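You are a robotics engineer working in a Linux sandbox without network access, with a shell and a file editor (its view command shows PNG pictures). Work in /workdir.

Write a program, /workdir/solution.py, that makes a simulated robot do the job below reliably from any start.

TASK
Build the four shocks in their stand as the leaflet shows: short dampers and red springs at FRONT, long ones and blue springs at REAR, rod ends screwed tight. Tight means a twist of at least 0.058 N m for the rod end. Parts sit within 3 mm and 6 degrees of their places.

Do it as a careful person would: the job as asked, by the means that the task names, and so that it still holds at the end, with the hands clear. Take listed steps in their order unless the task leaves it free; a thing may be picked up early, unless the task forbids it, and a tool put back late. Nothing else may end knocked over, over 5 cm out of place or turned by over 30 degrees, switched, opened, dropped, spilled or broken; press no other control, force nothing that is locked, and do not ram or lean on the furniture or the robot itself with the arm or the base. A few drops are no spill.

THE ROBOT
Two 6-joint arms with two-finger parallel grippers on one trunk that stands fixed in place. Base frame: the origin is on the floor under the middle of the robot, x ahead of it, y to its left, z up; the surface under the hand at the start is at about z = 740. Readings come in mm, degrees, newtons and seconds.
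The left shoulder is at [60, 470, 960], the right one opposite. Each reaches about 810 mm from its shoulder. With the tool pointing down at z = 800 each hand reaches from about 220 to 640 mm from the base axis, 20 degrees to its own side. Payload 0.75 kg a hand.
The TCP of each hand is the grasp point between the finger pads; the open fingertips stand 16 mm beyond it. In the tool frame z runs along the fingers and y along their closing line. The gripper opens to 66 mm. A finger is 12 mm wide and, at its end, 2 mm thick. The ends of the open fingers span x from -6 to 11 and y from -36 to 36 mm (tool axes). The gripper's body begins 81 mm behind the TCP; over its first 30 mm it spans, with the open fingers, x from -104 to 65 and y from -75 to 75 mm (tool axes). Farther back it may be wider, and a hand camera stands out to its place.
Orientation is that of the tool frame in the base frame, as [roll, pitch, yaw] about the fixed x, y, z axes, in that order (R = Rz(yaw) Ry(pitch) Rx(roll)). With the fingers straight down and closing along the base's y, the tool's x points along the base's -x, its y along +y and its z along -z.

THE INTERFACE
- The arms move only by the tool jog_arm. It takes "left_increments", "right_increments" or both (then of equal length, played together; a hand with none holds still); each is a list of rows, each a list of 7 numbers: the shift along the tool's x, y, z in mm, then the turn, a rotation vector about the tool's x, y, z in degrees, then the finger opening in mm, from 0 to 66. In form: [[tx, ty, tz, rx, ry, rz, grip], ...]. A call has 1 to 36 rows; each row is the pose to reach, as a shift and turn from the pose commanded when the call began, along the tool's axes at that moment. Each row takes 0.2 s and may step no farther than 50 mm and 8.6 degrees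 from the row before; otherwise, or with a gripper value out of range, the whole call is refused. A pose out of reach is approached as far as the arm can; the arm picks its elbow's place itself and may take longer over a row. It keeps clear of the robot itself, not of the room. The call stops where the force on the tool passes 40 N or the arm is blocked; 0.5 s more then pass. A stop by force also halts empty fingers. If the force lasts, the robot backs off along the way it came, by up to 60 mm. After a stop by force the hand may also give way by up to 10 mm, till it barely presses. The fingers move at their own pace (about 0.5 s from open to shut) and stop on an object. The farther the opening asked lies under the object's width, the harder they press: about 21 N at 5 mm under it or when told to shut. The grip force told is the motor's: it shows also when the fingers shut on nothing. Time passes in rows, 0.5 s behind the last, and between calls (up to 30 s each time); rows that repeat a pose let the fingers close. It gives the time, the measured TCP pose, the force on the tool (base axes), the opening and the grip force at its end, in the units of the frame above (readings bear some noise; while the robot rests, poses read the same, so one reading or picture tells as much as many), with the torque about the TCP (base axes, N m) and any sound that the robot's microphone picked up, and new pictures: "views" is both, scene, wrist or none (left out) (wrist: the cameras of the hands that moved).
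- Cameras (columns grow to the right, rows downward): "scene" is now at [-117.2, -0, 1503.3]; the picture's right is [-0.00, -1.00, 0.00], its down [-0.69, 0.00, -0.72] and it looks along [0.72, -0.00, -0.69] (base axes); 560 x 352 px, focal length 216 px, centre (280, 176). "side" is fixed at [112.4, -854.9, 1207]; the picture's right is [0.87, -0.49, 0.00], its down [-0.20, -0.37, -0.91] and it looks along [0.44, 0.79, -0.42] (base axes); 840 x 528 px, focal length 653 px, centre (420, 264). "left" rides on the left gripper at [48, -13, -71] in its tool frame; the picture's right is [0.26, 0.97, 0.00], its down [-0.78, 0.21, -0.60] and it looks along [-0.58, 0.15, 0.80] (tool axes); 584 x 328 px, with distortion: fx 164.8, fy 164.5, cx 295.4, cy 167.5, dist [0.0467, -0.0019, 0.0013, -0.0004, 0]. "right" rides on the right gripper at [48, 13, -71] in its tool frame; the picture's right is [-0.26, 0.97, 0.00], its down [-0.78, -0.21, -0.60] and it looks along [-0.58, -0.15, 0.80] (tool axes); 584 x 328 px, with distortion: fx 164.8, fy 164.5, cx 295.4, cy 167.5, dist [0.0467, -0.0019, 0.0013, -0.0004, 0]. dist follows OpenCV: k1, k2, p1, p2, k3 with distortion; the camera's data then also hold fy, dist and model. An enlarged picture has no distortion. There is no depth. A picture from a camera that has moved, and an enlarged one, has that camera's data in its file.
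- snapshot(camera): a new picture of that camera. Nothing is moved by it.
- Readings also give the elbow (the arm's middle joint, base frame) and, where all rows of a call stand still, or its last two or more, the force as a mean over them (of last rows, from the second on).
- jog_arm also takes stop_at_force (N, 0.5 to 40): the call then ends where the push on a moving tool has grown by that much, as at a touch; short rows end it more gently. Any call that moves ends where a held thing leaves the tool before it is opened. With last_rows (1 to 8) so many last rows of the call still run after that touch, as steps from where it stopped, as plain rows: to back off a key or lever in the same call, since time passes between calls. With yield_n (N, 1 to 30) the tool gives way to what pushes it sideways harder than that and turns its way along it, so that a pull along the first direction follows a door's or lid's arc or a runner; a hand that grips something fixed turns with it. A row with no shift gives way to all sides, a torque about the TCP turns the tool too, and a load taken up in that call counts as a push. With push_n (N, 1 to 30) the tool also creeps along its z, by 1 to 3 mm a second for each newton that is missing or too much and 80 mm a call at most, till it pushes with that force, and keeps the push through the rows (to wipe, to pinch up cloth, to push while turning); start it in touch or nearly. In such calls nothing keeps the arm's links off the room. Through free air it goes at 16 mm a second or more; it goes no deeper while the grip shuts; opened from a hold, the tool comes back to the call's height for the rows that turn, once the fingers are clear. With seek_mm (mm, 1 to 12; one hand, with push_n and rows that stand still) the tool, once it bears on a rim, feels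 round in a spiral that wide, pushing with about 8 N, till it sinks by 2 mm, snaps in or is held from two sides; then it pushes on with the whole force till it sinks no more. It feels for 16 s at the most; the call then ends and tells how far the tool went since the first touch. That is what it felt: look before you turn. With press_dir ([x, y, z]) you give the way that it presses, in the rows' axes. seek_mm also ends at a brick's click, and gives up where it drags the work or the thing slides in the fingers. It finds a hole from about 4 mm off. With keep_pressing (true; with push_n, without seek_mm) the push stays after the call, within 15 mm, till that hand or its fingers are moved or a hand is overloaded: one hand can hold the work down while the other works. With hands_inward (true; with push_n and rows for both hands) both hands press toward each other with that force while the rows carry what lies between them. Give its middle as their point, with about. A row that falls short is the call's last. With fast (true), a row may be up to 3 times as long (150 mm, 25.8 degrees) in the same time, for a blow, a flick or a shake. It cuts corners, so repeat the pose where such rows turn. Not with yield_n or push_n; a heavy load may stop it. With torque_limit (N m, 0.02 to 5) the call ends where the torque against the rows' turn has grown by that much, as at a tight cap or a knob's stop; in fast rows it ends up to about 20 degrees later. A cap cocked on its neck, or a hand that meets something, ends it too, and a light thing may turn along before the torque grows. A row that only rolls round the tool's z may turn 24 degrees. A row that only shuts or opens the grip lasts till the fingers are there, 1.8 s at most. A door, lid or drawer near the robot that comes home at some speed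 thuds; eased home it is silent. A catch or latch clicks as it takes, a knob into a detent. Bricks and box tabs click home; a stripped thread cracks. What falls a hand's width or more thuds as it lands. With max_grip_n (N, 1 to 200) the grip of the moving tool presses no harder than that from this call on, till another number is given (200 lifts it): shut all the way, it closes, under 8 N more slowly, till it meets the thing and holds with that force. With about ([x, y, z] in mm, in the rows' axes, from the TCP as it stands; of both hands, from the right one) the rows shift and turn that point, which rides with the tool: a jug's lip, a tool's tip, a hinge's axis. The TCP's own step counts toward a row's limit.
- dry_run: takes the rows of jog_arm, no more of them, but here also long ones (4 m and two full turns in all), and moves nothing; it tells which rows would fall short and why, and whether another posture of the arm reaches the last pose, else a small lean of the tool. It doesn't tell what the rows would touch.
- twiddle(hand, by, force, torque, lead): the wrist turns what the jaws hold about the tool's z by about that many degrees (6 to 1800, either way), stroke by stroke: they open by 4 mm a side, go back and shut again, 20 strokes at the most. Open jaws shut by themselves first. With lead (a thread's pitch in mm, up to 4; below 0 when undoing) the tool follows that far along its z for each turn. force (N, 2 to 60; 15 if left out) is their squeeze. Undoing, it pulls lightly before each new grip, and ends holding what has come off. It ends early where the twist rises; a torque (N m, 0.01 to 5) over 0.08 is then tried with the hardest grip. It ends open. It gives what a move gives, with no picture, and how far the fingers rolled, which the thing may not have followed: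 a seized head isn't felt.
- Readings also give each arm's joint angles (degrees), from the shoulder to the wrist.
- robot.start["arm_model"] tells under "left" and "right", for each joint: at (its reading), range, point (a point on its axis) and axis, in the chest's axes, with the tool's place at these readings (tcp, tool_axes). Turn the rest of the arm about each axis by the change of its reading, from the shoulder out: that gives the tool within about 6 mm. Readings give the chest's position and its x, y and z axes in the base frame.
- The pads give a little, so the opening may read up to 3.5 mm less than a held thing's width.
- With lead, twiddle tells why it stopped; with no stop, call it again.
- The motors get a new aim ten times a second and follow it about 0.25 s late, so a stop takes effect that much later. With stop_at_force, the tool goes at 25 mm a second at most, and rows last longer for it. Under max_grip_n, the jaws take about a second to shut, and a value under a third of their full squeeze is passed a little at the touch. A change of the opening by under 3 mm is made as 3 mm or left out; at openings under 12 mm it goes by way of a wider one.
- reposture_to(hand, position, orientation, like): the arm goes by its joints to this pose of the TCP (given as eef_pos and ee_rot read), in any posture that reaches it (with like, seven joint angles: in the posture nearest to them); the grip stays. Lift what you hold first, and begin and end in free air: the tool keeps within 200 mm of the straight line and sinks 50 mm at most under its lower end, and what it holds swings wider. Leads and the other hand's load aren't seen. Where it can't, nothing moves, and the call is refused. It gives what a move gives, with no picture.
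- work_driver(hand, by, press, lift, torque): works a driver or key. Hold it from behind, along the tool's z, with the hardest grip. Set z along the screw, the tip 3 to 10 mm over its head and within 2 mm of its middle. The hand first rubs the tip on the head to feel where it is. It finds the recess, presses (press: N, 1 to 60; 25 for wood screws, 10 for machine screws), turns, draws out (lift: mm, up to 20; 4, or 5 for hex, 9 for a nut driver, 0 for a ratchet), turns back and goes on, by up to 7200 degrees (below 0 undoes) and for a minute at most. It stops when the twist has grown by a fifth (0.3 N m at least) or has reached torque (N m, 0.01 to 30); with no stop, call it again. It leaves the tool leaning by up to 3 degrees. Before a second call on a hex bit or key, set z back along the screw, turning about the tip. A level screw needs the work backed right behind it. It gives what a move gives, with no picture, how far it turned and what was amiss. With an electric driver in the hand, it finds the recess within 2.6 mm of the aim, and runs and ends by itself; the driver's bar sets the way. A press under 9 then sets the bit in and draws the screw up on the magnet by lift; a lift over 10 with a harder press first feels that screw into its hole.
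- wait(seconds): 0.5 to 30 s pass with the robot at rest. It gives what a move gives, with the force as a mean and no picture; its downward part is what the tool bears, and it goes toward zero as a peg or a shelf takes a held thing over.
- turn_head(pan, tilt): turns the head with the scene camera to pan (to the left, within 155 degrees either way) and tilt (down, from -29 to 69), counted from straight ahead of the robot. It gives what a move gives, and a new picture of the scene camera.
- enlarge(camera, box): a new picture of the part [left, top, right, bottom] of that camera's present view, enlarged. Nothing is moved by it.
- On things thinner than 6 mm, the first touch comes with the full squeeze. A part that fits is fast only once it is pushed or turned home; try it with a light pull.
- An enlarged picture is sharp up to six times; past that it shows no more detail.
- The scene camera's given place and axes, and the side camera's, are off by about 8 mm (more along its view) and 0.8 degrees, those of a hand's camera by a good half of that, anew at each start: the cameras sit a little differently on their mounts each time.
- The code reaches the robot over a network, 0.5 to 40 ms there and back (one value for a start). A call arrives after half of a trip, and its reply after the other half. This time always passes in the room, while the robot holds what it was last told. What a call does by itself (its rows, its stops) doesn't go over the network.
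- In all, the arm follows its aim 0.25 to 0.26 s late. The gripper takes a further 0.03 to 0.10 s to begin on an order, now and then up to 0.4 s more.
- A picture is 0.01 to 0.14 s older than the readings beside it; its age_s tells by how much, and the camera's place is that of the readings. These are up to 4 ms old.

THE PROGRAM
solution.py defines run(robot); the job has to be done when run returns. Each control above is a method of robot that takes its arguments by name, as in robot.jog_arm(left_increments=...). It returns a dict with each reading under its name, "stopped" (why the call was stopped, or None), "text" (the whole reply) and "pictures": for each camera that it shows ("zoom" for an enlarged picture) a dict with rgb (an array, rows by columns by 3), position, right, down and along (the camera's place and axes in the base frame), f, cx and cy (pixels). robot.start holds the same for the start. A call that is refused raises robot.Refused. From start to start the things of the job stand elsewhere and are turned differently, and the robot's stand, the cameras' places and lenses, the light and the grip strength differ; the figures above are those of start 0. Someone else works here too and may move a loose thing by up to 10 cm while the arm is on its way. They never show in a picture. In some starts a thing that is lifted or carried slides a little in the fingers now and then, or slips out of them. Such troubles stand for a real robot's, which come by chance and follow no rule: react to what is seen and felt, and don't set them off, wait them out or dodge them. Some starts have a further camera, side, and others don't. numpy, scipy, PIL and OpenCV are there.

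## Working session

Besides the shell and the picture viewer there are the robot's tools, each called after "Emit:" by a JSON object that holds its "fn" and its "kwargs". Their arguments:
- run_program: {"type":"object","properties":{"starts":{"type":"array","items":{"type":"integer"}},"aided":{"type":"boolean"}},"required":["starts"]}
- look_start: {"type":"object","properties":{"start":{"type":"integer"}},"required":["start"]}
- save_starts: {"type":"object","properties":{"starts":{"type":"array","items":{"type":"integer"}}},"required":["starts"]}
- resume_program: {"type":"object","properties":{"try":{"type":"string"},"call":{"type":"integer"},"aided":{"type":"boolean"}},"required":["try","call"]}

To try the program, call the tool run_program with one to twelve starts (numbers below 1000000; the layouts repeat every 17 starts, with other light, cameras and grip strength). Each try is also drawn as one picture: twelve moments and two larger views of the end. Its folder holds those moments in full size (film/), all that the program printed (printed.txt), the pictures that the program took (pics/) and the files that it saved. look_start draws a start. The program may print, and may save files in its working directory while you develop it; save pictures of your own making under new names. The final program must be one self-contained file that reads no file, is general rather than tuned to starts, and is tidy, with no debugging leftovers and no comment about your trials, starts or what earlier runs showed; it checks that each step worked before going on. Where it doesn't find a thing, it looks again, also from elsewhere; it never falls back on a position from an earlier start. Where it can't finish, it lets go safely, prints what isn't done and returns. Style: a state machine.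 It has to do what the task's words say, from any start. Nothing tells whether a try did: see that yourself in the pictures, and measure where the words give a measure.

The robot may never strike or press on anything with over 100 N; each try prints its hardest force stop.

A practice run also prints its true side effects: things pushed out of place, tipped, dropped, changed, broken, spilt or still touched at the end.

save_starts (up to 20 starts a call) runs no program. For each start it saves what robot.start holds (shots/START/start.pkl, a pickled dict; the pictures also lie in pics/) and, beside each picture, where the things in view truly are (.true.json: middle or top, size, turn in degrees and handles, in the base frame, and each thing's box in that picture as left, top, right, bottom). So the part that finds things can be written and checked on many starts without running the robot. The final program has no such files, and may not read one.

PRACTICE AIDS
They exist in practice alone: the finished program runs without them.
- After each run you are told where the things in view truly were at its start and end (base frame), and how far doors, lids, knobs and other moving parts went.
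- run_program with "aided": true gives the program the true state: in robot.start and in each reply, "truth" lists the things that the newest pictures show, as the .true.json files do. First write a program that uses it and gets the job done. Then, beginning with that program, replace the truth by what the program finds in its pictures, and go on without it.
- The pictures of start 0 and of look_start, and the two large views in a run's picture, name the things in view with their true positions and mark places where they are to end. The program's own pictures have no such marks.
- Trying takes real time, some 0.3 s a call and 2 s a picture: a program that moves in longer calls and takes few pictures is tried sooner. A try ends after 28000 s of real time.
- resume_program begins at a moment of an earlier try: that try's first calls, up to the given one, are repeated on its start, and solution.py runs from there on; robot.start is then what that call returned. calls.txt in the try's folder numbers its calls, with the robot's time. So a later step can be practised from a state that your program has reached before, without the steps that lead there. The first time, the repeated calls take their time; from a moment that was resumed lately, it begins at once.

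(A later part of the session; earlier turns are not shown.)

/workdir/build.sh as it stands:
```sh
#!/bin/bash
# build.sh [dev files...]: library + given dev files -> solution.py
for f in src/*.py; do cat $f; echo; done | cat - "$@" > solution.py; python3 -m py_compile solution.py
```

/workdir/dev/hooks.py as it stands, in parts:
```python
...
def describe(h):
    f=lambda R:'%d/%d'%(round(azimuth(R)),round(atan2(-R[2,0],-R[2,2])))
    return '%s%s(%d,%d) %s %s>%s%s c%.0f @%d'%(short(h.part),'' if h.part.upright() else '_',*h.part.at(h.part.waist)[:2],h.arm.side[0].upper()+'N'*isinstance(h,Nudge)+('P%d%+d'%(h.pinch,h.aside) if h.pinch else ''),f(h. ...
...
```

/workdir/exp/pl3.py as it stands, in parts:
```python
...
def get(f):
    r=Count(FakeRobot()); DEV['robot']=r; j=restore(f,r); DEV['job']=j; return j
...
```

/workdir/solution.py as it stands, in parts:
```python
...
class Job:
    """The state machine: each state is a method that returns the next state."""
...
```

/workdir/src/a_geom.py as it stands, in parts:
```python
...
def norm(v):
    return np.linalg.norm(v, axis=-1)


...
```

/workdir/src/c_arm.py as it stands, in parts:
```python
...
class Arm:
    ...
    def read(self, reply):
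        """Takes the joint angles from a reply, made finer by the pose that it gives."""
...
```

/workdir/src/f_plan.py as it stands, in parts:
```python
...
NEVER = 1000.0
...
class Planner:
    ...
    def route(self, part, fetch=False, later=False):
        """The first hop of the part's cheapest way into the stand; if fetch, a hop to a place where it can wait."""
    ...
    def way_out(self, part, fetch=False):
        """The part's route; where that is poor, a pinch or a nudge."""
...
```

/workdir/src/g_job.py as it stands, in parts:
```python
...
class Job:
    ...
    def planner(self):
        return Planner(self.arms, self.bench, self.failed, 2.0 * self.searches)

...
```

```bash
cd /workdir; sed -n 420,600p src/g_job.py; cat exp/pl3.py; ls runs/089_start162 runs/078_start145 2>/dev/null | head -80; cat exp/seq.py
```

```text
                return self.release
        raise Trouble(f"the {part} does not go home")

    def let_go(self, arm, opening):
        """Opens as wide as there is room for, which frees a fingertip that has caught between coils, and lifts the hand."""
        arm.relax()
        (p, R), obstacles, openings = arm.pose(), self.bench.obstacles(arm.held), opening + np.array([0, 4, 8, 12])
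        room = np.array([obstacles.room(p[None], R[None], gap, min(arm.held.floor(), STAND_TOP))[0] for gap in openings])
        arm.squeeze(openings[room >= min(room[0], 2.0)].max())
        note("open", arm.gap)
        arm.held = None
        arm.rise(self.ceiling())

    def release(self):
        """Opens the fingers and measures how the part has come to stand."""
        bench, (arm, part, _, goal, slot) = self.bench, self.hop[1:6]
        part.p, part.R = goal.p, goal.R
        bench.loose.append(part)
        self.let_go(arm, part.opening)
        shock = [] if slot is None else bench.shocks[slot]
        views = [self.close_up(eye, part.ends(), 16, part, *shock) for eye in self.arms if norm(eye.pose()[0] - part.p) < 350]
        shifts = np.concatenate([spread(3, 1.0) + z * Z for z in range(-13 if part.kind == "damper" else -2, 12)])
        doubt = [2, 2, 3, 3, 3, 20 if part.kind == "rod end" else 0.1]
        p, R, score, share = locate(views, part.detail(), [(part.p, part.R)], shifts, doubt, part.middle)
        offset = p + part.middle * R[:, 2] - part.at(part.middle)
        note("check", score, share, offset, rotvec(R @ part.R.T))
        for view in views: keep("check", view, part.detail(), p, R)
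        if score < 0.35 or share < 0.4:
            bench.loose.remove(part)
        elif part.kind == "damper" and abs(offset[2]) > 9:    # it is of the other length
            bench.loose.remove(part)
            bench.forget_loose()
        elif slot is None:
            part.p = part.p + offset * [1, 1, 0]
        elif offset[2] > 2.0:
            part.p = part.p + offset
        elif slot in bench.wanting(part):
            bench.loose.remove(part)
            shock.append(part)
        return self.survey

    def start_thread(self):
        """Gives the rod end its first turn, in the grip that brought it, and tries it with a light pull."""
        arm, part, grasp, goal, slot = self.hop[1:6]
        arm.relax()
        self.park(self.other(arm))
        eye, pad = goal.at(part.waist + THREAD_TRAVEL), part.seat[0] + part.waist * part.seat[1][:, 2]
        R = arm.pose()[1]
        arm.glide(arm.cone(eye - 5 * Z, pad, R, wrap(azimuth(goal.R @ grasp) - azimuth(R)) - STROKE), dwell=1, free=False)
        self.threads[slot] = Thread()
        self.threads[slot].slack -= wrap(azimuth(R) - azimuth(arm.pose()[1]))
        note("first", arm.spot(pad) - eye, arm.gap)
        if not self.hooked():
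            raise Trouble("the rod end has not taken to the thread")
        part.p, part.R = goal.p + THREAD_TRAVEL * Z, rot_z(azimuth(arm.pose()[1]))
        self.bench.shocks[slot].append(part)
        arm.squeeze(part.opening)
        arm.held = None
        return self.screw

    def screw(self):
        """Turns the rod end stroke by stroke, the hand swinging round the rod, till it is tight."""
        arm, part, grasp, goal, slot = self.hop[1:6]
        thread, last, lean = self.threads[slot], azimuth(goal.R @ grasp) - STROKE, leaning(goal.R @ grasp)
        now = last - 15 + (azimuth(part.R) - last + 15) % 90
        self.park(self.other(arm))
        for stroke in range(48):
            eye, start = part.at(part.waist), now + 92 if now < last + 6 else now + 2
            R = attitude(start, lean)
            if norm(arm.spot(PAD) - eye) > 15:
                self.travel(arm, eye - R @ PAD, R, part.opening)
                arm.move(eye + 20 * Z - R @ PAD, R)
            else:
                arm.glide(arm.cone(eye, PAD, attitude(now, lean), start - now), dwell=2)
            error = arm.settle(eye - R @ PAD, R, 1.8, 3)
            gap = arm.squeeze(0)
            if gap < 4:
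                raise Trouble("the rod end is not between the fingers")
            now, height = start - 2, max(part.p[2] - goal.p[2], 0.0)
            path = arm.cone(goal.at(part.waist + height - 4), PAD, R, last - start)
            for facing in arm.turn(path, 1 if thread.slack < 800 else 3, goal.p):
                thread.feel(arm, wrap(now - facing))
                now -= wrap(now - facing)
                slipping = thread.slack < 130 and BY_RIM < gap < arm.gap - 0.9
                self.bench.tight[slot] = thread.tight(arm, SNUG if slipping or gap < BY_RIM and now < last + 4 else FIRM)
                if self.bench.tight[slot] or slipping:
                    break
            stroked(arm, start, now, error, gap, self.bench.tight[slot])
            part.p = goal.at(height - PITCH * (start - 2 - now) / 360)
            arm.squeeze(part.opening)
            if self.bench.tight[slot] or slipping:
                break
        note("screwed", stroke, thread.slack, " ".join("%d" % round(100 * t) for t in thread.twists), strokes())
        arm.relax()
        return self.inspect

    def inspect(self):
        """Measures the rod end on its rod: it has to be down on its cup, to have met the twist there, and to stand upright."""
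        bench, (arm, part, grasp, goal, slot) = self.bench, self.hop[1:6]
        R = rot_z(-STROKE / 2) @ goal.R @ grasp
        self.travel(arm, goal.at(part.waist) - R @ PAD, R, 40)
        eyes, foot, spins = self.watch(arm, goal.p), bench.slot(slot), part.rests()[0][1]
        points = [goal.p - 12 * Z, goal.at(part.height + THREAD_TRAVEL)]
        offset = None
        for margin, reach in ((12, 2.0), (12, 2.0), (32, 5.0)):
            self.robot.wait(seconds=8.0 if offset is not None else 2.0)
            views = [self.close_up(eye, points, margin, *bench.shocks[slot]) for eye in eyes]
            shifts = np.concatenate([spread(reach, 0.3 * reach + 0.4) + z * Z for z in range(-1, 8)])
            tilts = rot(spread(12.1 * (reach > 2), 4.0))
            poses = [(foot + tilt @ (goal.p - foot), tilt @ spin) for tilt in tilts for spin in spins]
            p, R, score, share = locate(views, part.shape, poses, shifts, [2, 2, 3, 2, 2, 15], 12)
            offset = p + 12 * R[:, 2] - goal.at(12)
            note("seated", score, share, offset, angle(R[:, 2], Z))
            for view in views: keep("seated", view, part.shape, p, R)
            if score > 0.75 and share > 0.6 and norm(offset[:2]) < 2:
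                break
        if score < 0.45:
            bench.forget([part])
            return self.survey
        part.p, part.R = goal.p + offset, rot_z(azimuth(R))
        cup = bench.shocks[slot][-2]
        views = [view.masked(part.moved(p, R).hull()) for view in views]
        poses = [(p - cup.height * R[:, 2], R)]
        cup_p, cup_R, score, _ = locate(views, CUP_EDGES, poses, spread(7, 1.0), [2, 2, 1, 3, 3, 0.1], cup.middle)
        note("cupoff", score, norm((cup.moved(cup_p, cup_R).at(cup.height) - p)[:2]))
        self.askew[slot] = score > 0.6 and norm((cup.moved(cup_p, cup_R).at(cup.height) - p)[:2]) > 3
        bench.tight[slot] &= offset[2] < 1.1 and norm(offset) < 3
        self.threads[slot].slack = min(self.threads[slot].slack - STROKE, 360 * (offset[2] + 0.3) / PITCH)
        self.troubles += 2 * (not bench.tight[slot])
        return self.survey if bench.tight[slot] or self.troubles > MOST_TROUBLES else self.screw

    def recover(self):
        """Frees the hands after trouble: what they still hold goes back onto the mat."""
        if self.hop:
            place = self.hop.goal if self.hop.arm.held else self.hop.part
            self.failed.append((place.at(place.middle), place.R @ self.hop.grasp))
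        for arm in self.arms:
            if not arm.held or arm.gap < EMPTY:
                arm.held = None
                arm.squeeze(max(arm.grip, arm.gap + 12 * (arm.gap < 30)))
            arm.limit_grip(FULL_GRIP)
            arm.regain()
        for arm in self.arms:
            if arm.held:
                self.park(self.other(arm))
                self.hop = self.planner().put_away(arm)
                note("HOP away", describe(self.hop))
                return self.carry
        return self.survey if self.bench.deck else self.calibrate

    def give_up(self):
        """Lets down what the hands still hold where it is, and lifts them clear."""
        for arm in self.arms:
            if arm.held:
                arm.touch_down()
                arm.held = None
                arm.squeeze(arm.gap + 12)
            arm.rise(self.ceiling())
        return None

    def finish(self):
        self.park_both()
        return None

    def report(self):
        for index, shock in enumerate(self.bench.shocks):
            lacking = KINDS[len(shock):] or ["tightening"] * (not self.bench.tight[index])
            if lacking:
                print(f"Not done: shock {index + 1} from the front lacks its {', '.join(lacking)}.")
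            if self.askew[index]:
                print(f"Not done: the cup of shock {index + 1} from the front is jammed off its seat.")


def run(robot):
    job = Job(robot)
    job.run(job.calibrate)
exec(open('/workdir/exp/lib.py').read())
def firsts():
    out={}
    for f in sorted(glob.glob('/workdir/runs/0[5-7]*_start*/ck1.pkl')):
        n=int(f.split('start')[1].split('/')[0]); out[n%17]=f
    return out
def get(f):
    r=Count(FakeRobot()); DEV['robot']=r; j=restore(f,r); DEV['job']=j; return j
if __name__=='__main__':
  for n,f in sorted(firsts().items()):
    B=get(f).bench; b=B.boards
    print(n,'stand',B.stand[0][:2].round(),'leaf',B.leaflet[0].middle[:2].round(),B.leaflet[0].yaw,' '.join('%s %s %.0f'%('rack' if t==22 else 'board',s.middle[:2].round(),s.yaw) for t,s in sorted(b.items())),len(B.loose))
  for k in ('spring','cup'):
    P=np.array([p.p[:2] for f in firsts().values() for p in get(f).bench.loose if p.kind==k]); print(k,P.min(0),P.max(0),np.percentile(P,[10,50,90],axis=0).T)
runs/078_start145:
calls.txt
ck1.pkl
ck10.pkl
ck11.pkl
ck12.pkl
ck13.pkl
ck14.pkl
ck15.pkl
ck16.pkl
ck17.pkl
ck18.pkl
ck19.pkl
ck2.pkl
ck20.pkl
ck21.pkl
ck22.pkl
ck23.pkl
ck3.pkl
ck4.pkl
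ck5.pkl
ck6.pkl
ck7.pkl
ck8.pkl
ck9.pkl
film
film.png
log.pkl
notes.txt
pics
printed.txt
solution.py

runs/089_start162:
calls.txt
ck1.pkl
ck10.pkl
ck11.pkl
ck12.pkl
ck13.pkl
ck14.pkl
ck15.pkl
ck16.pkl
ck17.pkl
ck18.pkl
ck19.pkl
ck2.pkl
ck20.pkl
ck21.pkl
ck22.pkl
ck23.pkl
ck24.pkl
ck3.pkl
ck4.pkl
ck5.pkl
ck6.pkl
ck7.pkl
ck8.pkl
ck9.pkl
film
film.png
log.pkl
notes.txt
pics
printed.txt
solution.py
exec(open('/workdir/exp/lib.py').read())
import re
def seq(run,lo,hi,cols=4,sc=0.6,kinds=('zoom',)):
    fs=sorted(glob.glob(f'/workdir/runs/{run}/pics/*.png'),key=lambda f:int(re.search(r'/(\d+)_\w+.png',f).group(1)))
    fs=[f for f in fs if lo<=int(re.search(r'/(\d+)_\w+.png',f).group(1))<=hi and f.split('_')[-1][:-4] in kinds]
    save([label(cv2.resize(np.array(Image.open(f).convert('RGB'))[::-1,::-1],None,fx=sc,fy=sc,interpolation=cv2.INTER_AREA),f.split('/')[-1]) for f in fs],cols=cols); print(len(fs))
if __name__=='__main__': seq(sys.argv[1],int(sys.argv[2]),int(sys.argv[3]),int(sys.argv[4]),float(sys.argv[5]))
```

```bash
cd /workdir; cat src/e_bench.py; ls runs/091_start181/pics | wc -l; ls runs/091_start181/pics | head -60 | tr '\n' ' '; tail -50 runs/091_start181/calls.txt | cut -c1-120
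```

```text
# ---------------------------------------------------------------- what stands where

CELL = 2.5
CELLS = stack(np.arange(190, 860, CELL)[:, None], np.arange(-660, 660, CELL), 0)


def chart(views, points, picture):
    """What picture(view) shows at these points in each view; nan where they are hidden."""
    layers = []
    for view in views:
        uv = view.project(points)
        layers.append(np.where(view.inside(uv) & (sample(view.blocked, uv) < 0.5), sample(picture(view), uv), np.nan))
    return np.array(layers)


def shown(views, height, colour):
    """The cells over which some view shows that colour."""
    return (chart(views, CELLS + height * Z, lambda view: view.colour(colour)) > 0.5).any(0)


def morph(mask, operation, radius):
    size = 2 * int(radius / CELL) + 1
    disc = cv2.getStructuringElement(cv2.MORPH_ELLIPSE, (size, size))
    return cv2.morphologyEx(np.pad(mask, size).astype(np.uint8), operation, disc)[size:-size, size:-size] > 0


def blobs(mask, least_area, cells=CELLS):
    """The cells of each connected patch of at least that many square mm."""
    count, labels, stats, _ = cv2.connectedComponentsWithStats(mask.astype(np.uint8))
    return [cells[labels == k] for k in range(1, count) if stats[k, cv2.CC_STAT_AREA] * CELL ** 2 >= least_area]


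def bare(views, part):
    """Whether some view shows the mat or a board through the part's place."""
    heights = part.middle + part.height * np.linspace(-0.15, 0.15 + 0.25 * (part.kind == "rod end"), 5)
    for view in views:
        points = np.array([part.at(h) + spread(3.1, 1.5, view.R.T[:2]) for h in heights])
        ground = np.max([chart([view], points, lambda view: view.colour(name)) for name in ("mat", "wood")], 0)
        own = chart([view], points, lambda view: evidence(view, part.shape, part.p))
        if part.radius * view.scale(part.p) > 3 and ground.mean() > 0.75 and own.mean() < 0.05:
            return True
    return False


class Bench:
    """The stand with the parts mounted in each slot, the loose parts, and what else is in the way."""

    def __init__(self):
        self.stand = self.table = None
        self.boards, self.leaflet, self.deck, self.loose = {}, [], [], []
        self.shocks = [[] for _ in SLOT_PLACES]
        self.tight = [False] * len(SLOT_PLACES)

    def slot(self, index):
        p, R = self.stand
        return p + SLOT_PLACES[index] * R[:, 1]

    def mounted(self):
        return [part for shock in self.shocks for part in shock]

    def due(self, index, kind, long=None):
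        """A part of that kind at its final place in that slot."""
        long = index >= 2 if long is None else long
        height = {"damper": 0, "spring": 34, "cup": 88, "rod end": 101.8}[kind] + 16 * long * (kind in KINDS[2:])
        return Part(kind, long, self.slot(index) + (height - TAB) * Z, self.stand[1])

    def wanting(self, part):
        """The slots that still lack a part of that sort."""
        return [index for index, shock in enumerate(self.shocks)
                if len(shock) <= KINDS.index(part.kind) and str(self.due(index, part.kind)) == str(part)]

    def parked(self, index):
        """The loose damper that waits in that slot, if any."""
        return next((part for part in self.loose if part.kind == "damper" and norm((part.p - self.slot(index))[:2]) < 6), None)

    def vacant(self):
        return [index for index, shock in enumerate(self.shocks) if not shock and not self.parked(index)]

    def stand_slabs(self):
        if self.stand is None:
            return []
        p, R = self.stand
        return [Slab(p, atan2(R[1, 0], R[0, 0]), (23, half), top) for half, top in ((121, STAND_TOP), (143, 8))]

    def obstacles(self, *left_out, more=()):
        parts = [part for part in self.loose + self.mounted() if part not in left_out] + list(more)
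        boards = list(self.boards.values())
        pegs = [peg for board in boards for peg in board.pegs()
                if not any(part.upright() and norm((part.p - peg)[:2]) < 6 for part in self.loose)]
        slabs = self.stand_slabs() + boards + self.leaflet + self.deck
        return Obstacles([post for part in parts for post in part.posts()], slabs, pegs)

    def missing(self):
        """One part of each sort that is short, and how many are."""
        names = [str(part) for part in self.loose + self.mounted()]
        sorts = [(Part(kind, long), 2) for kind in KINDS[:2] for long in (False, True)] + [(Part(kind), 4) for kind in KINDS[2:]]
        return [(part, count - names.count(str(part))) for part, count in sorts if names.count(str(part)) < count]

    def lacking(self):
        return sum(count for _, count in self.missing())

    def find_stand(self, views):
        found = []
        for cells in blobs(shown(views, STAND_TOP, "red"), 400):
            shifts, p = spread(8, 2.0), cells.mean(0) + [0, -56, STAND_TOP]
            for R in rot_z(np.array([0.0, -4, 4])):
                scores = sum(match(views, shape, p, R, shifts) for shape in STAND) / len(STAND)
                found.append((scores.max(), p + shifts[scores.argmax()], R))
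        score, p, R = max(found, key=lambda item: item[0], default=(0, None, None))
        if score > 0.5:
            self.stand = fit(views, STAND, p, R, [3, 3, 0.2, 0.02, 0.02, 3])[:2]

    def find_table(self, views):
        """Finds the leaflet, by the long straight edge at which the mat ends, and the mat's free extent."""
        layers = chart(views, CELLS, lambda view: view.colour("mat"))
        share = ((np.nansum(layers, 0) + 0.03) / (np.isfinite(layers).sum(0) + 0.1)).astype(np.float32)
        found = []
        for yaw in np.arange(-25.0, 26.0):
            places = stack(np.arange(590, 850, CELL)[:, None], np.arange(-500, 500, CELL), 0) @ rot_z(yaw).T
            mat = sample(share, (places - CELLS[0, 0])[..., 1::-1] / CELL)
            score = ndimage.uniform_filter1d(mat[:-16] - mat[3:-13] - 0.2 * mat[16:], int(430 / CELL), axis=1)
            row, column = np.unravel_index(score.argmax(), score.shape)
            found.append((score.max(), Slab(places[row, column] + 94 * heading(yaw), yaw, (92, 222), 300, 0.3)))
        self.leaflet = [max(found, key=lambda item: item[0])[1]]
        table = morph(morph(morph((layers > 0.5).any(0), cv2.MORPH_OPEN, 8), cv2.MORPH_CLOSE, 70), cv2.MORPH_ERODE, 15)
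        self.table = table & ~np.any([slab.aside(CELLS) < 3 for slab in self.stand_slabs() + self.leaflet], 0)

    def find_boards(self, views):
        """Finds the dampers' rack and the rod ends' peg board."""
        wood = shown(views, 1, "wood") & shown(views, BOARD_TOP - 1, "wood") & self.table
        wood &= ~shown(views, 0, "mat") & ~shown(views, BOARD_TOP - 1, "mat")
        for cells in blobs(morph(morph(wood, cv2.MORPH_OPEN, 3), cv2.MORPH_CLOSE, 16), 4000):
            middle, size, yaw = cv2.minAreaRect(cells[:, :2].astype(np.float32))
            yaw, size = (yaw, size) if size[0] < size[1] else (yaw + 90, size[::-1])
            top = RACK_TOP if size[0] + size[1] > 235 else BOARD_TOP
            if size[1] > 155:
                self.boards[top] = Slab(np.r_[middle, 0], wrap(yaw, 180), np.array(size) / 2 + 1, top)

    def floor(self, points):
        """The height of the mat or board under these points."""
        return np.max([0 * points[..., 0]] + [top * (board.aside(points) < 0) for top, board in self.boards.items()], 0)

    def gone(self, views):
        return [part for part in self.loose + self.mounted() if bare(views, part)]

    def forget(self, parts):
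        self.loose = [part for part in self.loose if part not in parts]
        for index, shock in enumerate(self.shocks):
            while any(part in parts for part in shock):
                shock.pop()
                self.tight[index] = False

    def forget_loose(self):
        self.loose = [part for part in self.loose if any(part is self.parked(index) for index in range(4))]

    def proposals(self, views, sort):
        """Resting poses in which a part of that sort would explain a patch of its colour, each with its score."""
        floor, small = self.floor(CELLS), sort.height < 30
        for order, (height, attitudes) in enumerate(sort.rests()):
            if sort.kind == "damper" and order == 0:
                for hole in (hole for board in self.boards.values() for hole in board.holes()):
                    score, p, R = search(views, sort.shape, [(hole - TAB * Z, attitudes[0])], spread(7.5, 1.2))
                    yield score, sort.moved(p, R)
                continue
            points = CELLS + (floor + height)[..., None] * Z
            layers = chart(views, points, lambda view: cv2.blur(view.colour(sort.shape.colour), (5, 5)))
            agreed = ((layers > 0.3).sum(0) > (layers <= 0.3).sum(0)) & self.table
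            for cells in blobs(morph(agreed, cv2.MORPH_CLOSE, 3), 12 if small else 150, points):
                middle = cells.mean(0)
                poses = [(middle - sort.middle * R[:, 2], R) for R in attitudes]
                score, p, R = search(views, sort.shape, poses[::1 + small], cells[::len(cells) // 150 + 1] - middle)
                if score > 0.3:
                    turns = np.arange(-15.0, 16.0, 15 if small else 3) if len(attitudes) > 1 else np.zeros(1)
                    poses = [(p + sort.middle * (R - other)[:, 2], other) for other in rot_z(turns) @ R]
                    shape = sort.shape if small else sort.moved(p, R).detail()
                    score, p, R = search(views, shape, poses, spread(2.6 if small or not order else 7.5, 1.2))
                    yield score - 0.03 * (order > 0), sort.moved(p, R)
                if order == 0 and score < 0.7 and self.cocked(sort, middle):
                    score, p, R = search(views, sort.shape, self.cocked(sort, middle), spread(4, 1.3))
                    yield score - 0.12, sort.moved(p, R)

    def cocked(self, part, middle):
        """The poses in which a rod end with its middle about there may hang askew on a peg."""
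        pegs = [peg for board in self.boards.values() for peg in board.pegs() if norm((peg - middle)[:2]) < 14]
        tilts, spins = rot(25 * heading(np.arange(0, 360, 30.0))), rot_z(np.arange(0, 180, 45.0))
        return [(peg - 4 * Z, tilt @ spin) for peg in pegs if part.kind == "rod end" for tilt in tilts for spin in spins]

    def refine(self, views, part, reach):
        """Fits a resting part to the views, in the ways that it may rest; returns the match and the share that fits."""
        middle, rests, small = part.at(part.middle), part.rests(), part.height < 30
        poses = [part.moved(part.p, R) for R in rests[0][1] @ part.R] if part.upright() else []
        if small or not part.upright():
            ground = np.r_[middle[:2], self.floor(middle)]
            poses += [part.resting(ground + height * Z, R) for height, attitudes in rests[not small:] for R in attitudes
                      if small or angle(R[:, 2], part.R[:, 2]) < 50]
        rolls = np.arange(0, 180, 12.0) if part.kind == "damper" and not part.upright() else [0.0]
        turn = 0.1 if part.upright() and part.kind in KINDS[:2] else 15
        part.p, part.R, *quality = locate(views, part.detail(), [(pose.p, pose.R) for pose in poses], spread(reach, 1.0),
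                                          [2, 2, 0.5, 0.05, 0.05, turn], part.middle, rolls)
        if quality[1] < 0.6 and self.cocked(part, middle):
            p, R, *askew = locate(views, part.shape, self.cocked(part, middle), spread(4, 1.0), [2, 2, 2, 6, 6, 15], part.middle)
            if askew[1] > quality[1] + 0.2:    # the fingers will set it upright under its eye
                part.p, part.R, quality = p + part.waist * (R[:, 2] - Z), turn_between(R[:, 2], Z) @ R, askew
        return quality

    def find_mounted(self, views):
        """Adds the missing parts that these views show at their places in the stand."""
        for index, shock in enumerate(self.shocks):
            if len(shock) < len(KINDS) and not self.parked(index):
                due = [self.due(index, KINDS[len(shock)], long) for long in ([None] if shock else [False, True])]
                score, part = max(((match(views, part.shape, part.p, part.R)[0], part) for part in due), key=lambda item: item[0])
                if score > 0.55 and any(str(sort) == str(part) for sort, _ in self.missing()) and not bare(views, part):
                    (shock if index in self.wanting(part) else self.loose).append(part)

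    def find_parts(self, views, least):
        """Adds the missing parts that match these views at least that well; returns whether there were any."""
        before = len(self.loose)
        outlines = [slab.corners() for slab in self.stand_slabs()]
        outlines += [piece for part in self.loose + self.mounted() for piece in part.hull()]
        views = [view.masked(outlines, 1.5) for view in views]
        low = [view.masked([slab.corners() for slab in self.leaflet]) for view in views]
        found = [item for sort, _ in self.missing() for item in self.proposals(low if sort.height < 30 else views, sort)]
        for score, part in sorted(found, key=lambda item: -item[0] - 0.1 * (item[1].kind == "damper")):
            wanted = any(str(sort) == str(part) for sort, _ in self.missing())
            apart = all(part.distance(other) > -6 for other in self.loose)
            if wanted and apart and score > least and match(views, part.shape, part.p, part.R)[0] > least - 0.08:
                self.refine(views, part, 2.0)
                if part.kind == "damper" and part.upright():
                    part.R = rot_z(self.boards[RACK_TOP].yaw)
                self.loose.append(part)
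                views = [view.masked(part.hull(), 0.5) for view in views]
        return len(self.loose) > before
778
000_left.json 000_left.png 000_right.json 000_right.png 000_scene.json 000_scene.png 000_side.json 000_side.png 005_right.json 005_right.png 007_right.json 007_right.png 011_right.json 011_right.png 014_right.json 014_right.png 016_right.json 016_right.png 019_right.json 019_right.png 022_right.json 022_right.png 024_right.json 024_right.png 027_right.json 027_right.png 029_right.json 029_right.png 033_left.json 033_left.png 036_left.json 036_left.png 040_left.json 040_left.png 043_left.json 043_left.png 045_left.json 045_left.png 048_left.json 048_left.png 051_left.json 051_left.png 053_left.json 053_left.png 056_left.json 056_left.png 058_left.json 058_left.png 061_right.json 061_right.png 062_zoom.json 062_zoom.png 063_zoom.json 063_zoom.png 064_zoom.json 064_zoom.png 065_zoom.json 065_zoom.png 066_zoom.json 066_zoom.png 890 1069.3 s enlarge
891 1069.3 s enlarge
892 1069.4 s enlarge
893 1069.5 s enlarge
894 1069.5 s enlarge
895 1069.6 s enlarge
896 1069.7 s enlarge
897 1069.7 s enlarge
898 1069.8 s enlarge
899 1069.9 s enlarge
900 1070.0 s enlarge
901 1070.0 s enlarge
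902 1070.1 s enlarge
903 1070.2 s enlarge
904 1075.7 s jog_arm
905 1079.7 s jog_arm
906 1079.7 s snapshot
907 1079.8 s enlarge
908 1079.8 s enlarge
909 1079.9 s enlarge
910 1080.0 s enlarge
911 1080.1 s enlarge
912 1080.2 s enlarge
913 1080.2 s enlarge
914 1080.3 s enlarge
915 1080.4 s enlarge
916 1080.5 s enlarge
917 1080.6 s enlarge
918 1080.6 s enlarge
919 1080.7 s enlarge
920 1080.8 s enlarge
921 1080.9 s enlarge
922 1081.1 s snapshot
923 1081.2 s enlarge
924 1081.2 s enlarge
925 1081.3 s enlarge
926 1081.4 s enlarge
927 1081.5 s enlarge
928 1081.5 s enlarge
929 1081.6 s enlarge
930 1081.7 s enlarge
931 1081.8 s enlarge
932 1081.8 s enlarge
933 1081.9 s enlarge
934 1082.0 s enlarge
935 1082.0 s enlarge
936 1082.1 s enlarge
937 1082.2 s enlarge
938 1088.0 s jog_arm
939 1092.0 s jog_arm
```

View /workdir/runs/091_start181/film.png

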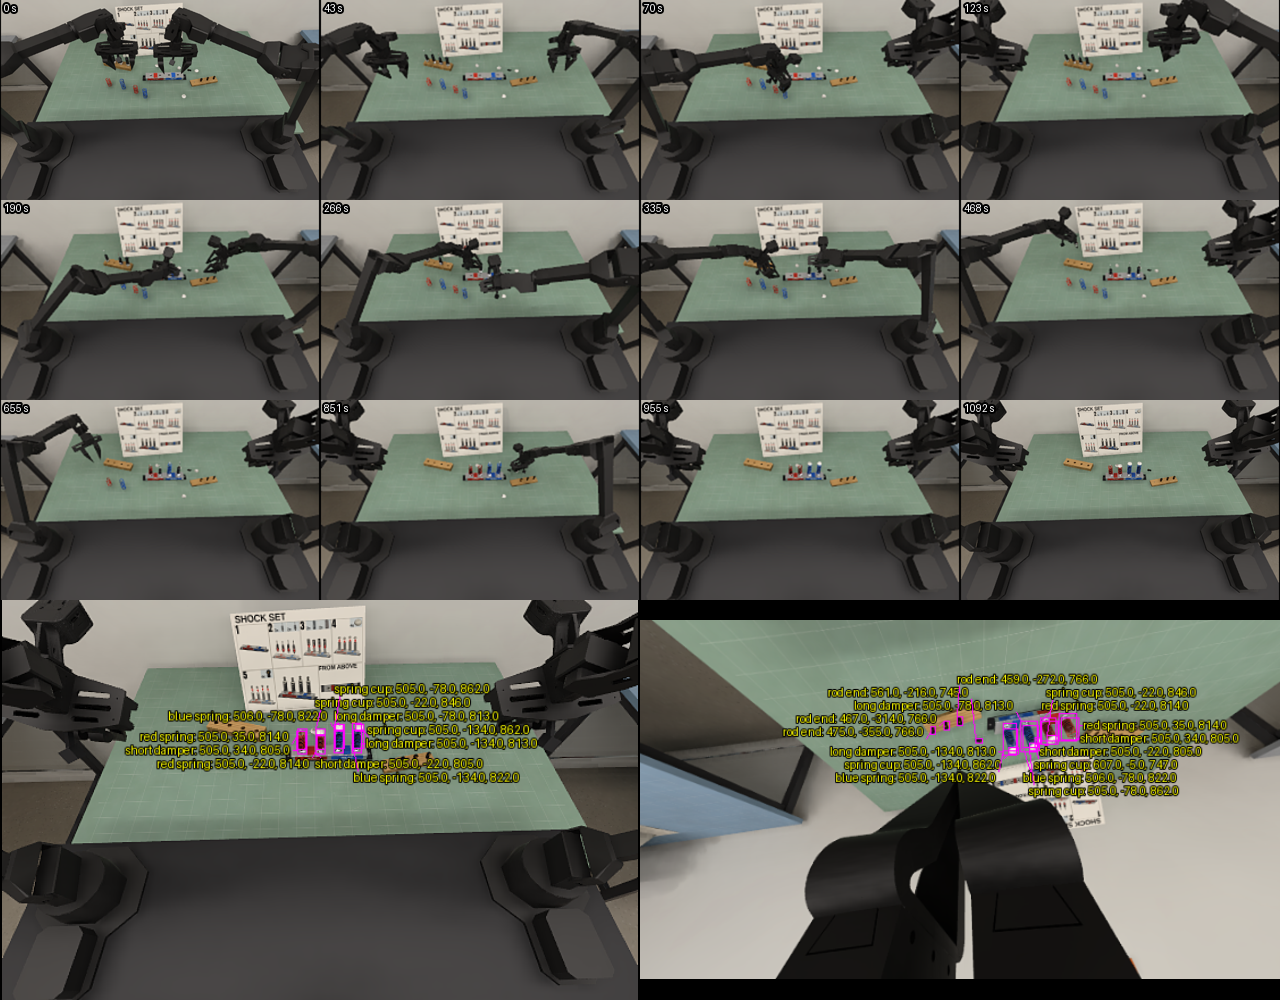

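```bash
cd /workdir; for d in runs/0[6-9]*_start*; do n=${d##*start}; if [ $((n%17)) = 11 ] && [ -f $d/notes.txt ]; then echo $d $(ls $d/ck*.pkl | wc -l); grep -E "^.{0,12}(HOP|search)" $d/notes.txt | head -8 | cut -c1-200; fi; done; cat dev/opt.py; cat dev/hooks.py | head -120; awk '{print $4}' runs/091_start181/calls.txt | uniq -c | awk '$1>12' | wc -l; grep -n "" runs/091_start181/calls.txt | sed -n '58,110p' | awk '{printf "%s %s %s; ", $1,$2,$4}'
```

```text
runs/061_start96 25
search 4 []
HOP 1 c(607,-5) R 59/50>-38/50(355,-70) c28 @114
HOP 2 D(628,275) L -40/60>-22/60#2 c18 @162
HOP 3 D(599,183) L -93/50>-75/50#1 c41 @211
HOP 4 D(505,-21) R 0/35>0/35#3 c2 @335
HOP 5 d(642,320) L -32/35>-15/35#0 c2 @389
HOP 6 d(613,229) L -33/40>-15/40#1 c14 @442
HOP 7 S(362,68) R 60/25>23/25#2 c1 @501
runs/071_start130 23
search 2 []
HOP 1 c(607,-5) R 56/50>-38/50(355,-70) c29 @80
HOP 2 D(627,275) L -40/60>-22/60#2 c17 @123
HOP 3 D(599,183) L -92/50>-75/50#1 c42 @175
HOP 4 D(505,-21) R 0/35>0/35#3 c2 @233
HOP 5 d(642,320) L -62/30>-45/30#0 c2 @289
HOP 6 d(613,229) L -32/40>-15/40#1 c13 @341
HOP 7 S(362,68) R 60/25>23/25#2 c1 @398
runs/072_start130 2
HOP 19 e(419,-70) L -60/35>0/35#0 c2 @1550
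runs/076_start130 2
HOP 19 e(419,-70) L -60/35>0/35#0 c2 @1550
runs/077_start130 2
HOP 19 e(419,-70) L -60/35>0/35#0 c2 @1550
runs/078_start147 23
search 4 []
HOP 1 c(607,-5) R 61/55>135/55(355,-70) c32 @114
HOP 2 D(626,274) L -40/60>-22/60#2 c17 @161
HOP 3 D(599,183) L -92/50>-75/50#1 c41 @217
HOP 4 D(505,-21) R 0/35>0/35#3 c2 @281
HOP 5 d(641,319) L -32/35>-15/35#0 c2 @337
HOP 6 d(613,229) L -32/40>-15/40#1 c13 @393
HOP 7 S(362,68) R 60/25>23/25#2 c1 @449
runs/082_start130 5
HOP 19 e(419,-70) L -60/35>0/35#0 c2 @1550
HOP 20 e_(563,-210) R 67/10>60/10(355,0)_ c37 @2312
search 2 []
HOP 21 e_(353,-2) L 65/-40>-120/55(355,70) c24 @2374
HOP 22 e(352,68) R 60/25>90/25#1 c9 @2426
runs/083_start130 1
HOP 19 e(419,-70) L -60/35>0/35#0 c2 @1550
runs/084_start130 2
HOP 19 e(419,-70) L -60/35>0/35#0 c2 @1550
HOP turn 20 e(505,34) L 90/35>0/35#0 c2 @2699
runs/085_start130 0
HOP e(505,-133) R -145/25>83/25#3 c1 @1550
HOP e(505,-77) R -145/25>90/25#2 c1 @1728
runs/086_start130 7
HOP 19 e(419,-70) L -60/35>0/35#0 c2 @1550
HOP 20 e_(563,-210) R 67/10>60/10(355,0)_ c37 @2325
search 2 []
HOP 21 e_(355,-1) L 60/-40>-120/55(355,70) c24 @2387
HOP 22 e(352,68) R 60/25>90/25#1 c9 @2437
search 10 [('blue spring', 1), ('rod end', 1)]
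search 10 [('blue spring', 1), ('rod end', 1)]
search 10 [('blue spring', 1), ('rod end', 1)]
runs/087_start130 4
HOP 19 e(419,-70) L -60/35>0/35#0 c2 @1550
HOP 20 e_(563,-210) R 67/10>60/10(355,0)_ c37 @2264
search 2 []
HOP 21 e_(354,-1) L 64/-40>-120/55(355,70) c24 @2327
HOP 22 e(352,68) R 60/25>90/25#1 c9 @2379
runs/089_start164 24
search 4 []
HOP 1 c(607,-5) R 61/55>135/55(355,-70) c33 @115
HOP 2 D(627,274) L -40/60>-22/60#2 c17 @158
HOP 3 D(598,183) L -92/50>-75/50#1 c42 @213
HOP 4 D(505,-21) R 0/35>0/35#3 c2 @275
HOP 5 d(641,320) L -32/35>-15/35#0 c2 @329
HOP 6 d(613,229) L -32/40>-15/40#1 c14 @387
HOP 7 S(362,68) R 60/25>23/25#2 c1 @446
UNTIL=999


import pickle,time,os,sys,traceback,zlib
np.set_printoptions(precision=1,suppress=True,linewidth=200)
NOTES=[]; PICS={}; TRACE=[]; STROKES=[]; DEV={}
def _f(x):
    if isinstance(x,(float,np.floating)): return '%.2f'%x if abs(x)<1 else '%.1f'%x
    if isinstance(x,np.ndarray): return '('+','.join('%.1f'%v for v in x.ravel())+')'
    return str(x)
def note(*a):
    NOTES.append(' '.join(map(_f,a))); open('notes.txt','a').write(NOTES[-1]+'\n')
def trace(x): TRACE.append(x)
def traced():
    t=[x for x in TRACE if x[2]<2.5][:1]+TRACE[-1:]; n=len(TRACE); TRACE.clear(); return '%d:'%n+''.join(map(_f,t))
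def roll(A): return np.array(A.reply[A.side+'_wrist_torque'])@A.forward(A.q)[1][:,2]
TW=[]
def twisted(A,t):
    if len(t)>1: TW.append('['+'/'.join('%d'%round(100*x) for x in t)+']')
    elif DEV.get('lastn')!=DEV['robot'].n: TW.append('%d'%round(100*t[0]))
    DEV['lastn']=DEV['robot'].n
def stroked(A,start,now,error,gap,stopped): STROKES.append('%.0f>%.0f e%.1f g%.1f/%.1f t%s%s'%(start,now,error,gap,A.gap,','.join(TW),' MET' if stopped else '')); TW.clear()
def near(d):
    if d<75: note('NEAR',d,[x.name for x in traceback.extract_stack()[-6:-2]])
def strokes():
    t='\n   '+' | '.join(STROKES); STROKES.clear(); return t
def dump(v):
    return dict(v.__dict__,rgb=cv2.imencode('.jpg',np.clip(v.rgb,0,255).astype(np.uint8),[1,96,cv2.IMWRITE_JPEG_SAMPLING_FACTOR,cv2.IMWRITE_JPEG_SAMPLING_FACTOR_444])[1],blocked=cv2.imencode('.png',(v.blocked>127).astype(np.uint8))[1],maps={})
def keep(name,v,shape=None,p=None,R=None):
    PICS['%d h%d %s'%(len(PICS),DEV['job'].hops,name)]=(dump(v),None if shape is None else outline(v,shape,p,R)[0]@R.T+p,(p,R))
def shot(job,views):
    for v in views: keep('pano',v)
    note('  parts',' '.join('%s%s(%d,%d,%d)'%(short(p),'' if p.upright() else '_',*p.at(p.height/2)) for p in job.bench.loose))
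def short(p):
    c={'damper':'d','spring':'s','cup':'c','rod end':'e'}[p.kind]; return c.upper() if p.long else c
def describe(h):
    f=lambda R:'%d/%d'%(round(azimuth(R)),round(atan2(-R[2,0],-R[2,2])))
    return '%s%s(%d,%d) %s %s>%s%s c%.0f @%d'%(short(h.part),'' if h.part.upright() else '_',*h.part.at(h.part.waist)[:2],h.arm.side[0].upper()+'N'*isinstance(h,Nudge)+('P%d%+d'%(h.pinch,h.aside) if h.pinch else ''),f(h.part.R@h.grasp),f(h.goal.R@h.grasp),'#%d'%h.slot if h.slot is not None else '(%d,%d)'%tuple(h.goal.at(h.goal.waist)[:2])+'_'*(not h.goal.upright()),h.cost,DEV['robot'].n)
class Count:
    def __init__(s,robot,n=0): s.r=robot; s.n=n; s.start=robot.start; s.Refused=robot.Refused
    def __getattr__(s,k):
        f=getattr(s.__dict__['r'],k)
        def g(**a):
            s.n+=1; r=f(**a)
            if r.get('stopped'): note('STOPPED',s.n,str(r['stopped'])[:150],[x.name for x in traceback.extract_stack()[-7:-1]])
            for l in r.get('text','').split('\n'):
                if l.lower().startswith(('sound','heard')) or 'sound' in l.split(':')[0]: note('SOUND',s.n,l[:100],[x.name for x in traceback.extract_stack()[-5:-1]])
            return r
        return g
def checkpoint(job):
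    robot=DEV['robot']
    class Pk(pickle.Pickler):
        def persistent_id(s,o): return 'robot' if o is robot else o.__name__ if isinstance(o,type) and globals().get(o.__name__) is o and o.__module__==Count.__module__ else None
    for A in job.arms: A.reply={k:v for k,v in A.reply.items() if k!='pictures'}
    with open('ck%d.pkl'%(job.hops+1),'wb') as f: Pk(f).dump((robot.n,job))
def restore(path,robot):
    class Up(pickle.Unpickler):
        def persistent_load(s,k): return robot if k=='robot' else globals()[k]
    robot.n,obj=Up(open(path,'rb')).load()
    if not hasattr(obj,"misses"): obj.misses=0
    if not hasattr(obj,"askew"): obj.askew=[False]*4
    if not hasattr(obj,"threads"): obj.threads=[Thread() for _ in range(4)]
    for A in obj.arms: A.force=getattr(A,'force',200.0)
    return obj
RESUME=None; UNTIL=999
_choose=Job.choose
def _ch(self):
    if self.hops>=UNTIL: checkpoint(self); return self.finish
    return _choose(self)
_ch.__name__='choose'; Job.choose=_ch
def run(robot):
    robot=DEV['robot']=Count(robot); t=time.time()
    try:
        job=DEV['job']=restore(RESUME,robot) if RESUME else Job(robot)
        job.run(job.choose if RESUME else job.calibrate)
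    except Exception: note('CRASH',traceback.format_exc()[-700:])
    finally:
        pickle.dump((PICS,DEV.get('tw',[])),open('log.pkl','wb'))
        print('hops',DEV['job'].hops,'calls',robot.n,'%.0f s cpu %.0f mem %d'%(time.time()-t,time.process_time(),__import__('resource').getrusage(0).ru_maxrss/1024),[n[8:90] for n in NOTES if n.startswith('TROUBLE')][:6],[n[:110] for n in NOTES if n.startswith(('STOPPED','SOUND'))][:4],[n for n in NOTES if n.startswith('CRASH')])
25
58:58 102.4 enlarge; 59:59 102.4 enlarge; 60:60 102.5 enlarge; 61:61 102.6 enlarge; 62:62 102.6 enlarge; 63:63 102.9 snapshot; 64:64 103.0 enlarge; 65:65 103.0 enlarge; 66:66 103.1 enlarge; 67:67 103.2 enlarge; 68:68 103.2 enlarge; 69:69 103.3 enlarge; 70:70 103.4 enlarge; 71:71 103.5 enlarge; 72:72 103.5 enlarge; 73:73 103.6 enlarge; 74:74 103.7 enlarge; 75:75 103.8 enlarge; 76:76 103.8 enlarge; 77:77 103.9 enlarge; 78:78 104.0 enlarge; 79:79 112.9 jog_arm; 80:80 116.1 jog_arm; 81:81 116.1 snapshot; 82:82 116.2 enlarge; 83:83 116.2 enlarge; 84:84 116.3 enlarge; 85:85 116.4 enlarge; 86:86 116.5 enlarge; 87:87 116.5 enlarge; 88:88 116.6 enlarge; 89:89 116.7 enlarge; 90:90 116.8 enlarge; 91:91 116.9 enlarge; 92:92 116.9 enlarge; 93:93 117.0 enlarge; 94:94 117.1 enlarge; 95:95 117.1 enlarge; 96:96 117.2 enlarge; 97:97 117.5 snapshot; 98:98 117.5 enlarge; 99:99 117.6 enlarge; 100:100 117.6 enlarge; 101:101 117.7 enlarge; 102:102 117.8 enlarge; 103:103 117.9 enlarge; 104:104 118.0 enlarge; 105:105 118.0 enlarge; 106:106 118.1 enlarge; 107:107 118.2 enlarge; 108:108 118.3 enlarge; 109:109 118.3 enlarge; 110:110 118.4 enlarge; ls: cannot access 'runs/085_start130/ck*.pkl': No such file or directory
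```

```bash
cd /workdir; ./build.sh dev/hooks.py dev/opt.py >/dev/null; cat > exp/c181.py <<'E'
exec(open('/workdir/exp/pl3.py').read().split("if __name__")[0])
for r in ['089_start164','078_start147','071_start130']:
    j=get(f'/workdir/runs/{r}/ck1.pkl'); P=j.planner(); c=min(j.bench.loose,key=lambda p:norm(p.p[:2]-[607,-5]))
    print(r,c.p,'leaf',j.bench.leaflet[0].middle,j.bench.leaflet[0].yaw,'later',describe(P.route(c,later=True)) if P.route(c,later=True).arm else None,'fetch',describe(P.way_out(c,fetch=True)))
j=get('/workdir/runs/089_start164/ck1.pkl'); c0=min(j.bench.loose,key=lambda p:norm(p.p[:2]-[607,-5]))
for k in range(9,16):
    j=get(f'/workdir/runs/089_start164/ck{k}.pkl'); B=j.bench
    m=[p for p in B.loose if p.kind=='cup']
    if not m: continue
    c=m[0]; c.p,c.R=c0.p,c0.R
    out=[]
    for s in (0,1,2):
        j.searches=s; h=j.planner().way_out(c); out.append(describe(h) if h.cost<NEVER else 'never')
    print(k,[len(s) for s in B.shocks],out)
E
time python3 exp/c181.py
```

```text
089_start164 [607.21  -5.11   0.27] leaf [812.12  28.39   0.  ] 5.0 later c(607,-5) L -44/30>-45/30#0 c1002 @115 fetch c(607,-5) R 61/55>135/55(355,-70) c33 @115
078_start147 [607.25  -5.02   0.13] leaf [811.9   30.88   0.  ] 5.0 later c(607,-5) L -44/30>-45/30#0 c1002 @114 fetch c(607,-5) R 61/55>135/55(355,-70) c32 @114
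071_start130 [607.22  -5.08   0.12] leaf [812.12  28.39   0.  ] 5.0 later c(607,-5) L -42/30>-45/30#0 c1002 @80 fetch c(607,-5) R 56/50>-38/50(355,-70) c29 @80
9 [2, 1, 2, 1] ['never', 'never', 'never']
10 [2, 2, 2, 1] ['never', 'never', 'never']
11 [2, 2, 2, 1] ['never', 'never', 'never']
12 [2, 2, 2, 2] ['never', 'never', 'never']
13 [3, 2, 2, 2] ['never', 'never', 'never']
14 [3, 2, 2, 2] ['never', 'never', 'never']
15 [3, 2, 2, 3] ['never', 'never', 'never']
real	1m10.691s
user	1m53.050s
sys	0m2.842s
```

```bash
cd /workdir; awk '{print $1,$2,$4}' runs/091_start181/calls.txt | awk '{ if ($3==p) n++; else { if (p!="") printf "%s@%s:%s×%d ", s,t,p,n; p=$3; n=1; s=$1; t=$2 } }' | tr ' ' '\n' | grep -E "enlarge×(1[0-9]|[7-9])" | tr '\n' ' '; cat exp/lib.py | head -30
```

```text
48@101.6:enlarge×15 64@103.0:enlarge×15 82@116.2:enlarge×15 98@117.5:enlarge×15 803@1032.7:enlarge×15 819@1033.9:enlarge×15 837@1043.4:enlarge×15 853@1044.6:enlarge×15 873@1068.0:enlarge×15 889@1069.2:enlarge×15 907@1079.8:enlarge×15 923@1081.2:enlarge×15 import glob,json,sys,pickle,os
import numpy as np
from PIL import Image
np.set_printoptions(precision=2,suppress=True,linewidth=200)
exec(''.join(open(f).read() for f in sorted(glob.glob('/workdir/src/*.py'))))
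exec(open('/workdir/dev/hooks.py').read().replace("open('notes.txt','a').write(NOTES[-1]+'\\n')",'print(NOTES[-1])').replace('precision=1','precision=2'))
def loadpic(f):
    p=json.load(open(f[:-4]+'.json')); p['rgb']=np.array(Image.open(f).convert('RGB')); return p
def save(ims,fn='/workdir/v/a.png',cols=2):
    ims=[np.clip(i if i.ndim==3 else np.dstack([i]*3),0,255).astype(np.uint8) for i in ims]
    h=max(i.shape[0] for i in ims); w=max(i.shape[1] for i in ims); M=np.zeros((h*((len(ims)+cols-1)//cols),w*cols,3),np.uint8)
    for k,i in enumerate(ims): M[k//cols*h:k//cols*h+i.shape[0],k%cols*w:k%cols*w+i.shape[1]]=i
    Image.fromarray(M).save(fn)
def undump(d):
    if d['rgb'].ndim==1: d=dict(d,rgb=cv2.imdecode(d['rgb'],1),blocked=cv2.imdecode(d['blocked'],0))
    v=View.__new__(View); v.__dict__.update(d); v.rgb=v.rgb.astype(np.float32); v.maps={}
    v.blocked=(255*(d['blocked']>.5)).astype(np.uint8) if 'blocked' in d else np.zeros(v.rgb.shape[:2],np.uint8)
    if v.rgb.shape[1]>600: v.rgb=v.rgb.astype(np.uint8)
    if 'demand' not in d: v.demand=0.62 if v.rgb.shape[1]>600 else 0.25
    if 'mat' not in d: v.mat=np.array([125,152,122.])
    return v
def label(im,t):
    im=np.clip(im,0,255).astype(np.uint8).copy(); cv2.putText(im,t,(3,14),0,0.45,(255,255,0),1); return im
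def rectify(v,foot,axis,w,z0,z1,s=12,gain=1.0):
    side=unit(np.cross(foot+axis*(z0+z1)/2-v.p,axis)); us=np.arange(-w,w,1/s); zs=np.arange(z1,z0,-1/s)
    I=np.clip(255*(np.clip(sample(v.rgb,v.project(foot+us[None,:,None]*side+zs[:,None,None]*axis)),0,255)/255)**gain,0,255).astype(np.uint8).copy()
    for z in range(int(z0)+1,int(z1)):
        r=int((z1-z)*s); cv2.line(I,(0,r),(16 if z%5==0 else 7,r),(255,255,0))
        if z%5==0: cv2.putText(I,str(z),(18,r+4),0,.4,(255,255,0)); I[r,45::6]=(255,0,0)
    for u in range(-int(w),int(w)):
```

```bash
cd /workdir; echo "UNTIL=1" > dev/opt.py; ./build.sh dev/hooks.py dev/opt.py; sed -i 's/^    if self.hops>=UNTIL: checkpoint(self); return self.finish/    if self.hops>=UNTIL: checkpoint(self); return None/' solution.py; python3 - <<'E'
s=open('/workdir/solution.py').read()
s+='''
def _pick(self): return None
_pick.__name__='pick'; Job.pick=_pick
'''
open('/workdir/solution.py','w').write(s)
E
```

```text
(no output)
```

Emit:
{"fn": "run_program", "kwargs": {"starts": [181]}}

```text
start 181: the program ran to its end; ended at 122 s after 114 calls; force stops 0; side effects: none; picture: runs/092_start181/film.png
truly, at the start (base frame, mm): short damper middle [614.0, 229.0, 801.0], turned -116.0 degrees; red spring middle [397.0, 123.0, 769.0], turned -67.0 degrees; spring cup middle [607.0, -5.0, 747.0], turned 79.0 degrees; short damper middle [642.0, 321.0, 801.0], turned -109.0 degrees; red spring middle [456.0, 287.0, 769.0], turned -18.0 degrees; spring cup middle [552.0, -263.0, 747.0], turned 71.0 degrees; long damper middle [628.0, 275.0, 809.0], turned -102.0 degrees; blue spring middle [362.0, 68.0, 777.0], turned 1.0 degrees; spring cup middle [581.0, -151.0, 747.0], turned -105.0 degrees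; long damper middle [599.0, 183.0, 809.0], turned -95.0 degrees; blue spring middle [432.0, 200.0, 777.0], turned 113.0 degrees; spring cup middle [355.0, -157.0, 747.0], turned -175.0 degrees; rod end middle [561.0, -216.0, 745.0], turned 158.0 degrees; rod end middle [459.0, -272.0, 766.0], turned -81.0 degrees; rod end middle [467.0, -314.0, 766.0], turned -71.0 degrees; rod end middle [475.0, -355.0, 766.0], turned -61.0 degrees
truly, at the end (base frame, mm): short damper middle [614.0, 229.0, 801.0], turned -116.0 degrees; red spring middle [397.0, 123.0, 769.0], turned -67.0 degrees; spring cup middle [607.0, -5.0, 747.0], turned 79.0 degrees; short damper middle [642.0, 321.0, 801.0], turned -109.0 degrees; red spring middle [456.0, 287.0, 769.0], turned -18.0 degrees; spring cup middle [552.0, -263.0, 747.0], turned 71.0 degrees; long damper middle [628.0, 275.0, 809.0], turned -102.0 degrees; blue spring middle [362.0, 68.0, 777.0], turned 1.0 degrees; spring cup middle [581.0, -151.0, 747.0], turned -105.0 degrees; long damper middle [599.0, 183.0, 809.0], turned -95.0 degrees; blue spring middle [432.0, 200.0, 777.0], turned 113.0 degrees; spring cup middle [355.0, -157.0, 747.0], turned -175.0 degrees; rod end middle [561.0, -216.0, 745.0], turned 158.0 degrees; rod end middle [459.0, -272.0, 766.0], turned -81.0 degrees; rod end middle [467.0, -314.0, 766.0], turned -71.0 degrees; rod end middle [475.0, -355.0, 766.0], turned -61.0 degrees
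Not done: shock 1 from the front lacks its damper, spring, cup, rod end.
Not done: shock 2 from the front lacks its damper, spring, cup, rod end.
Not done: shock 3 from the front lacks its damper, spring, cup, rod end.
Not done: shock 4 from the front lacks its damper, spring, cup, rod end.
hops 1 calls 114 91 s cpu 16 mem 315 [] [] []
```

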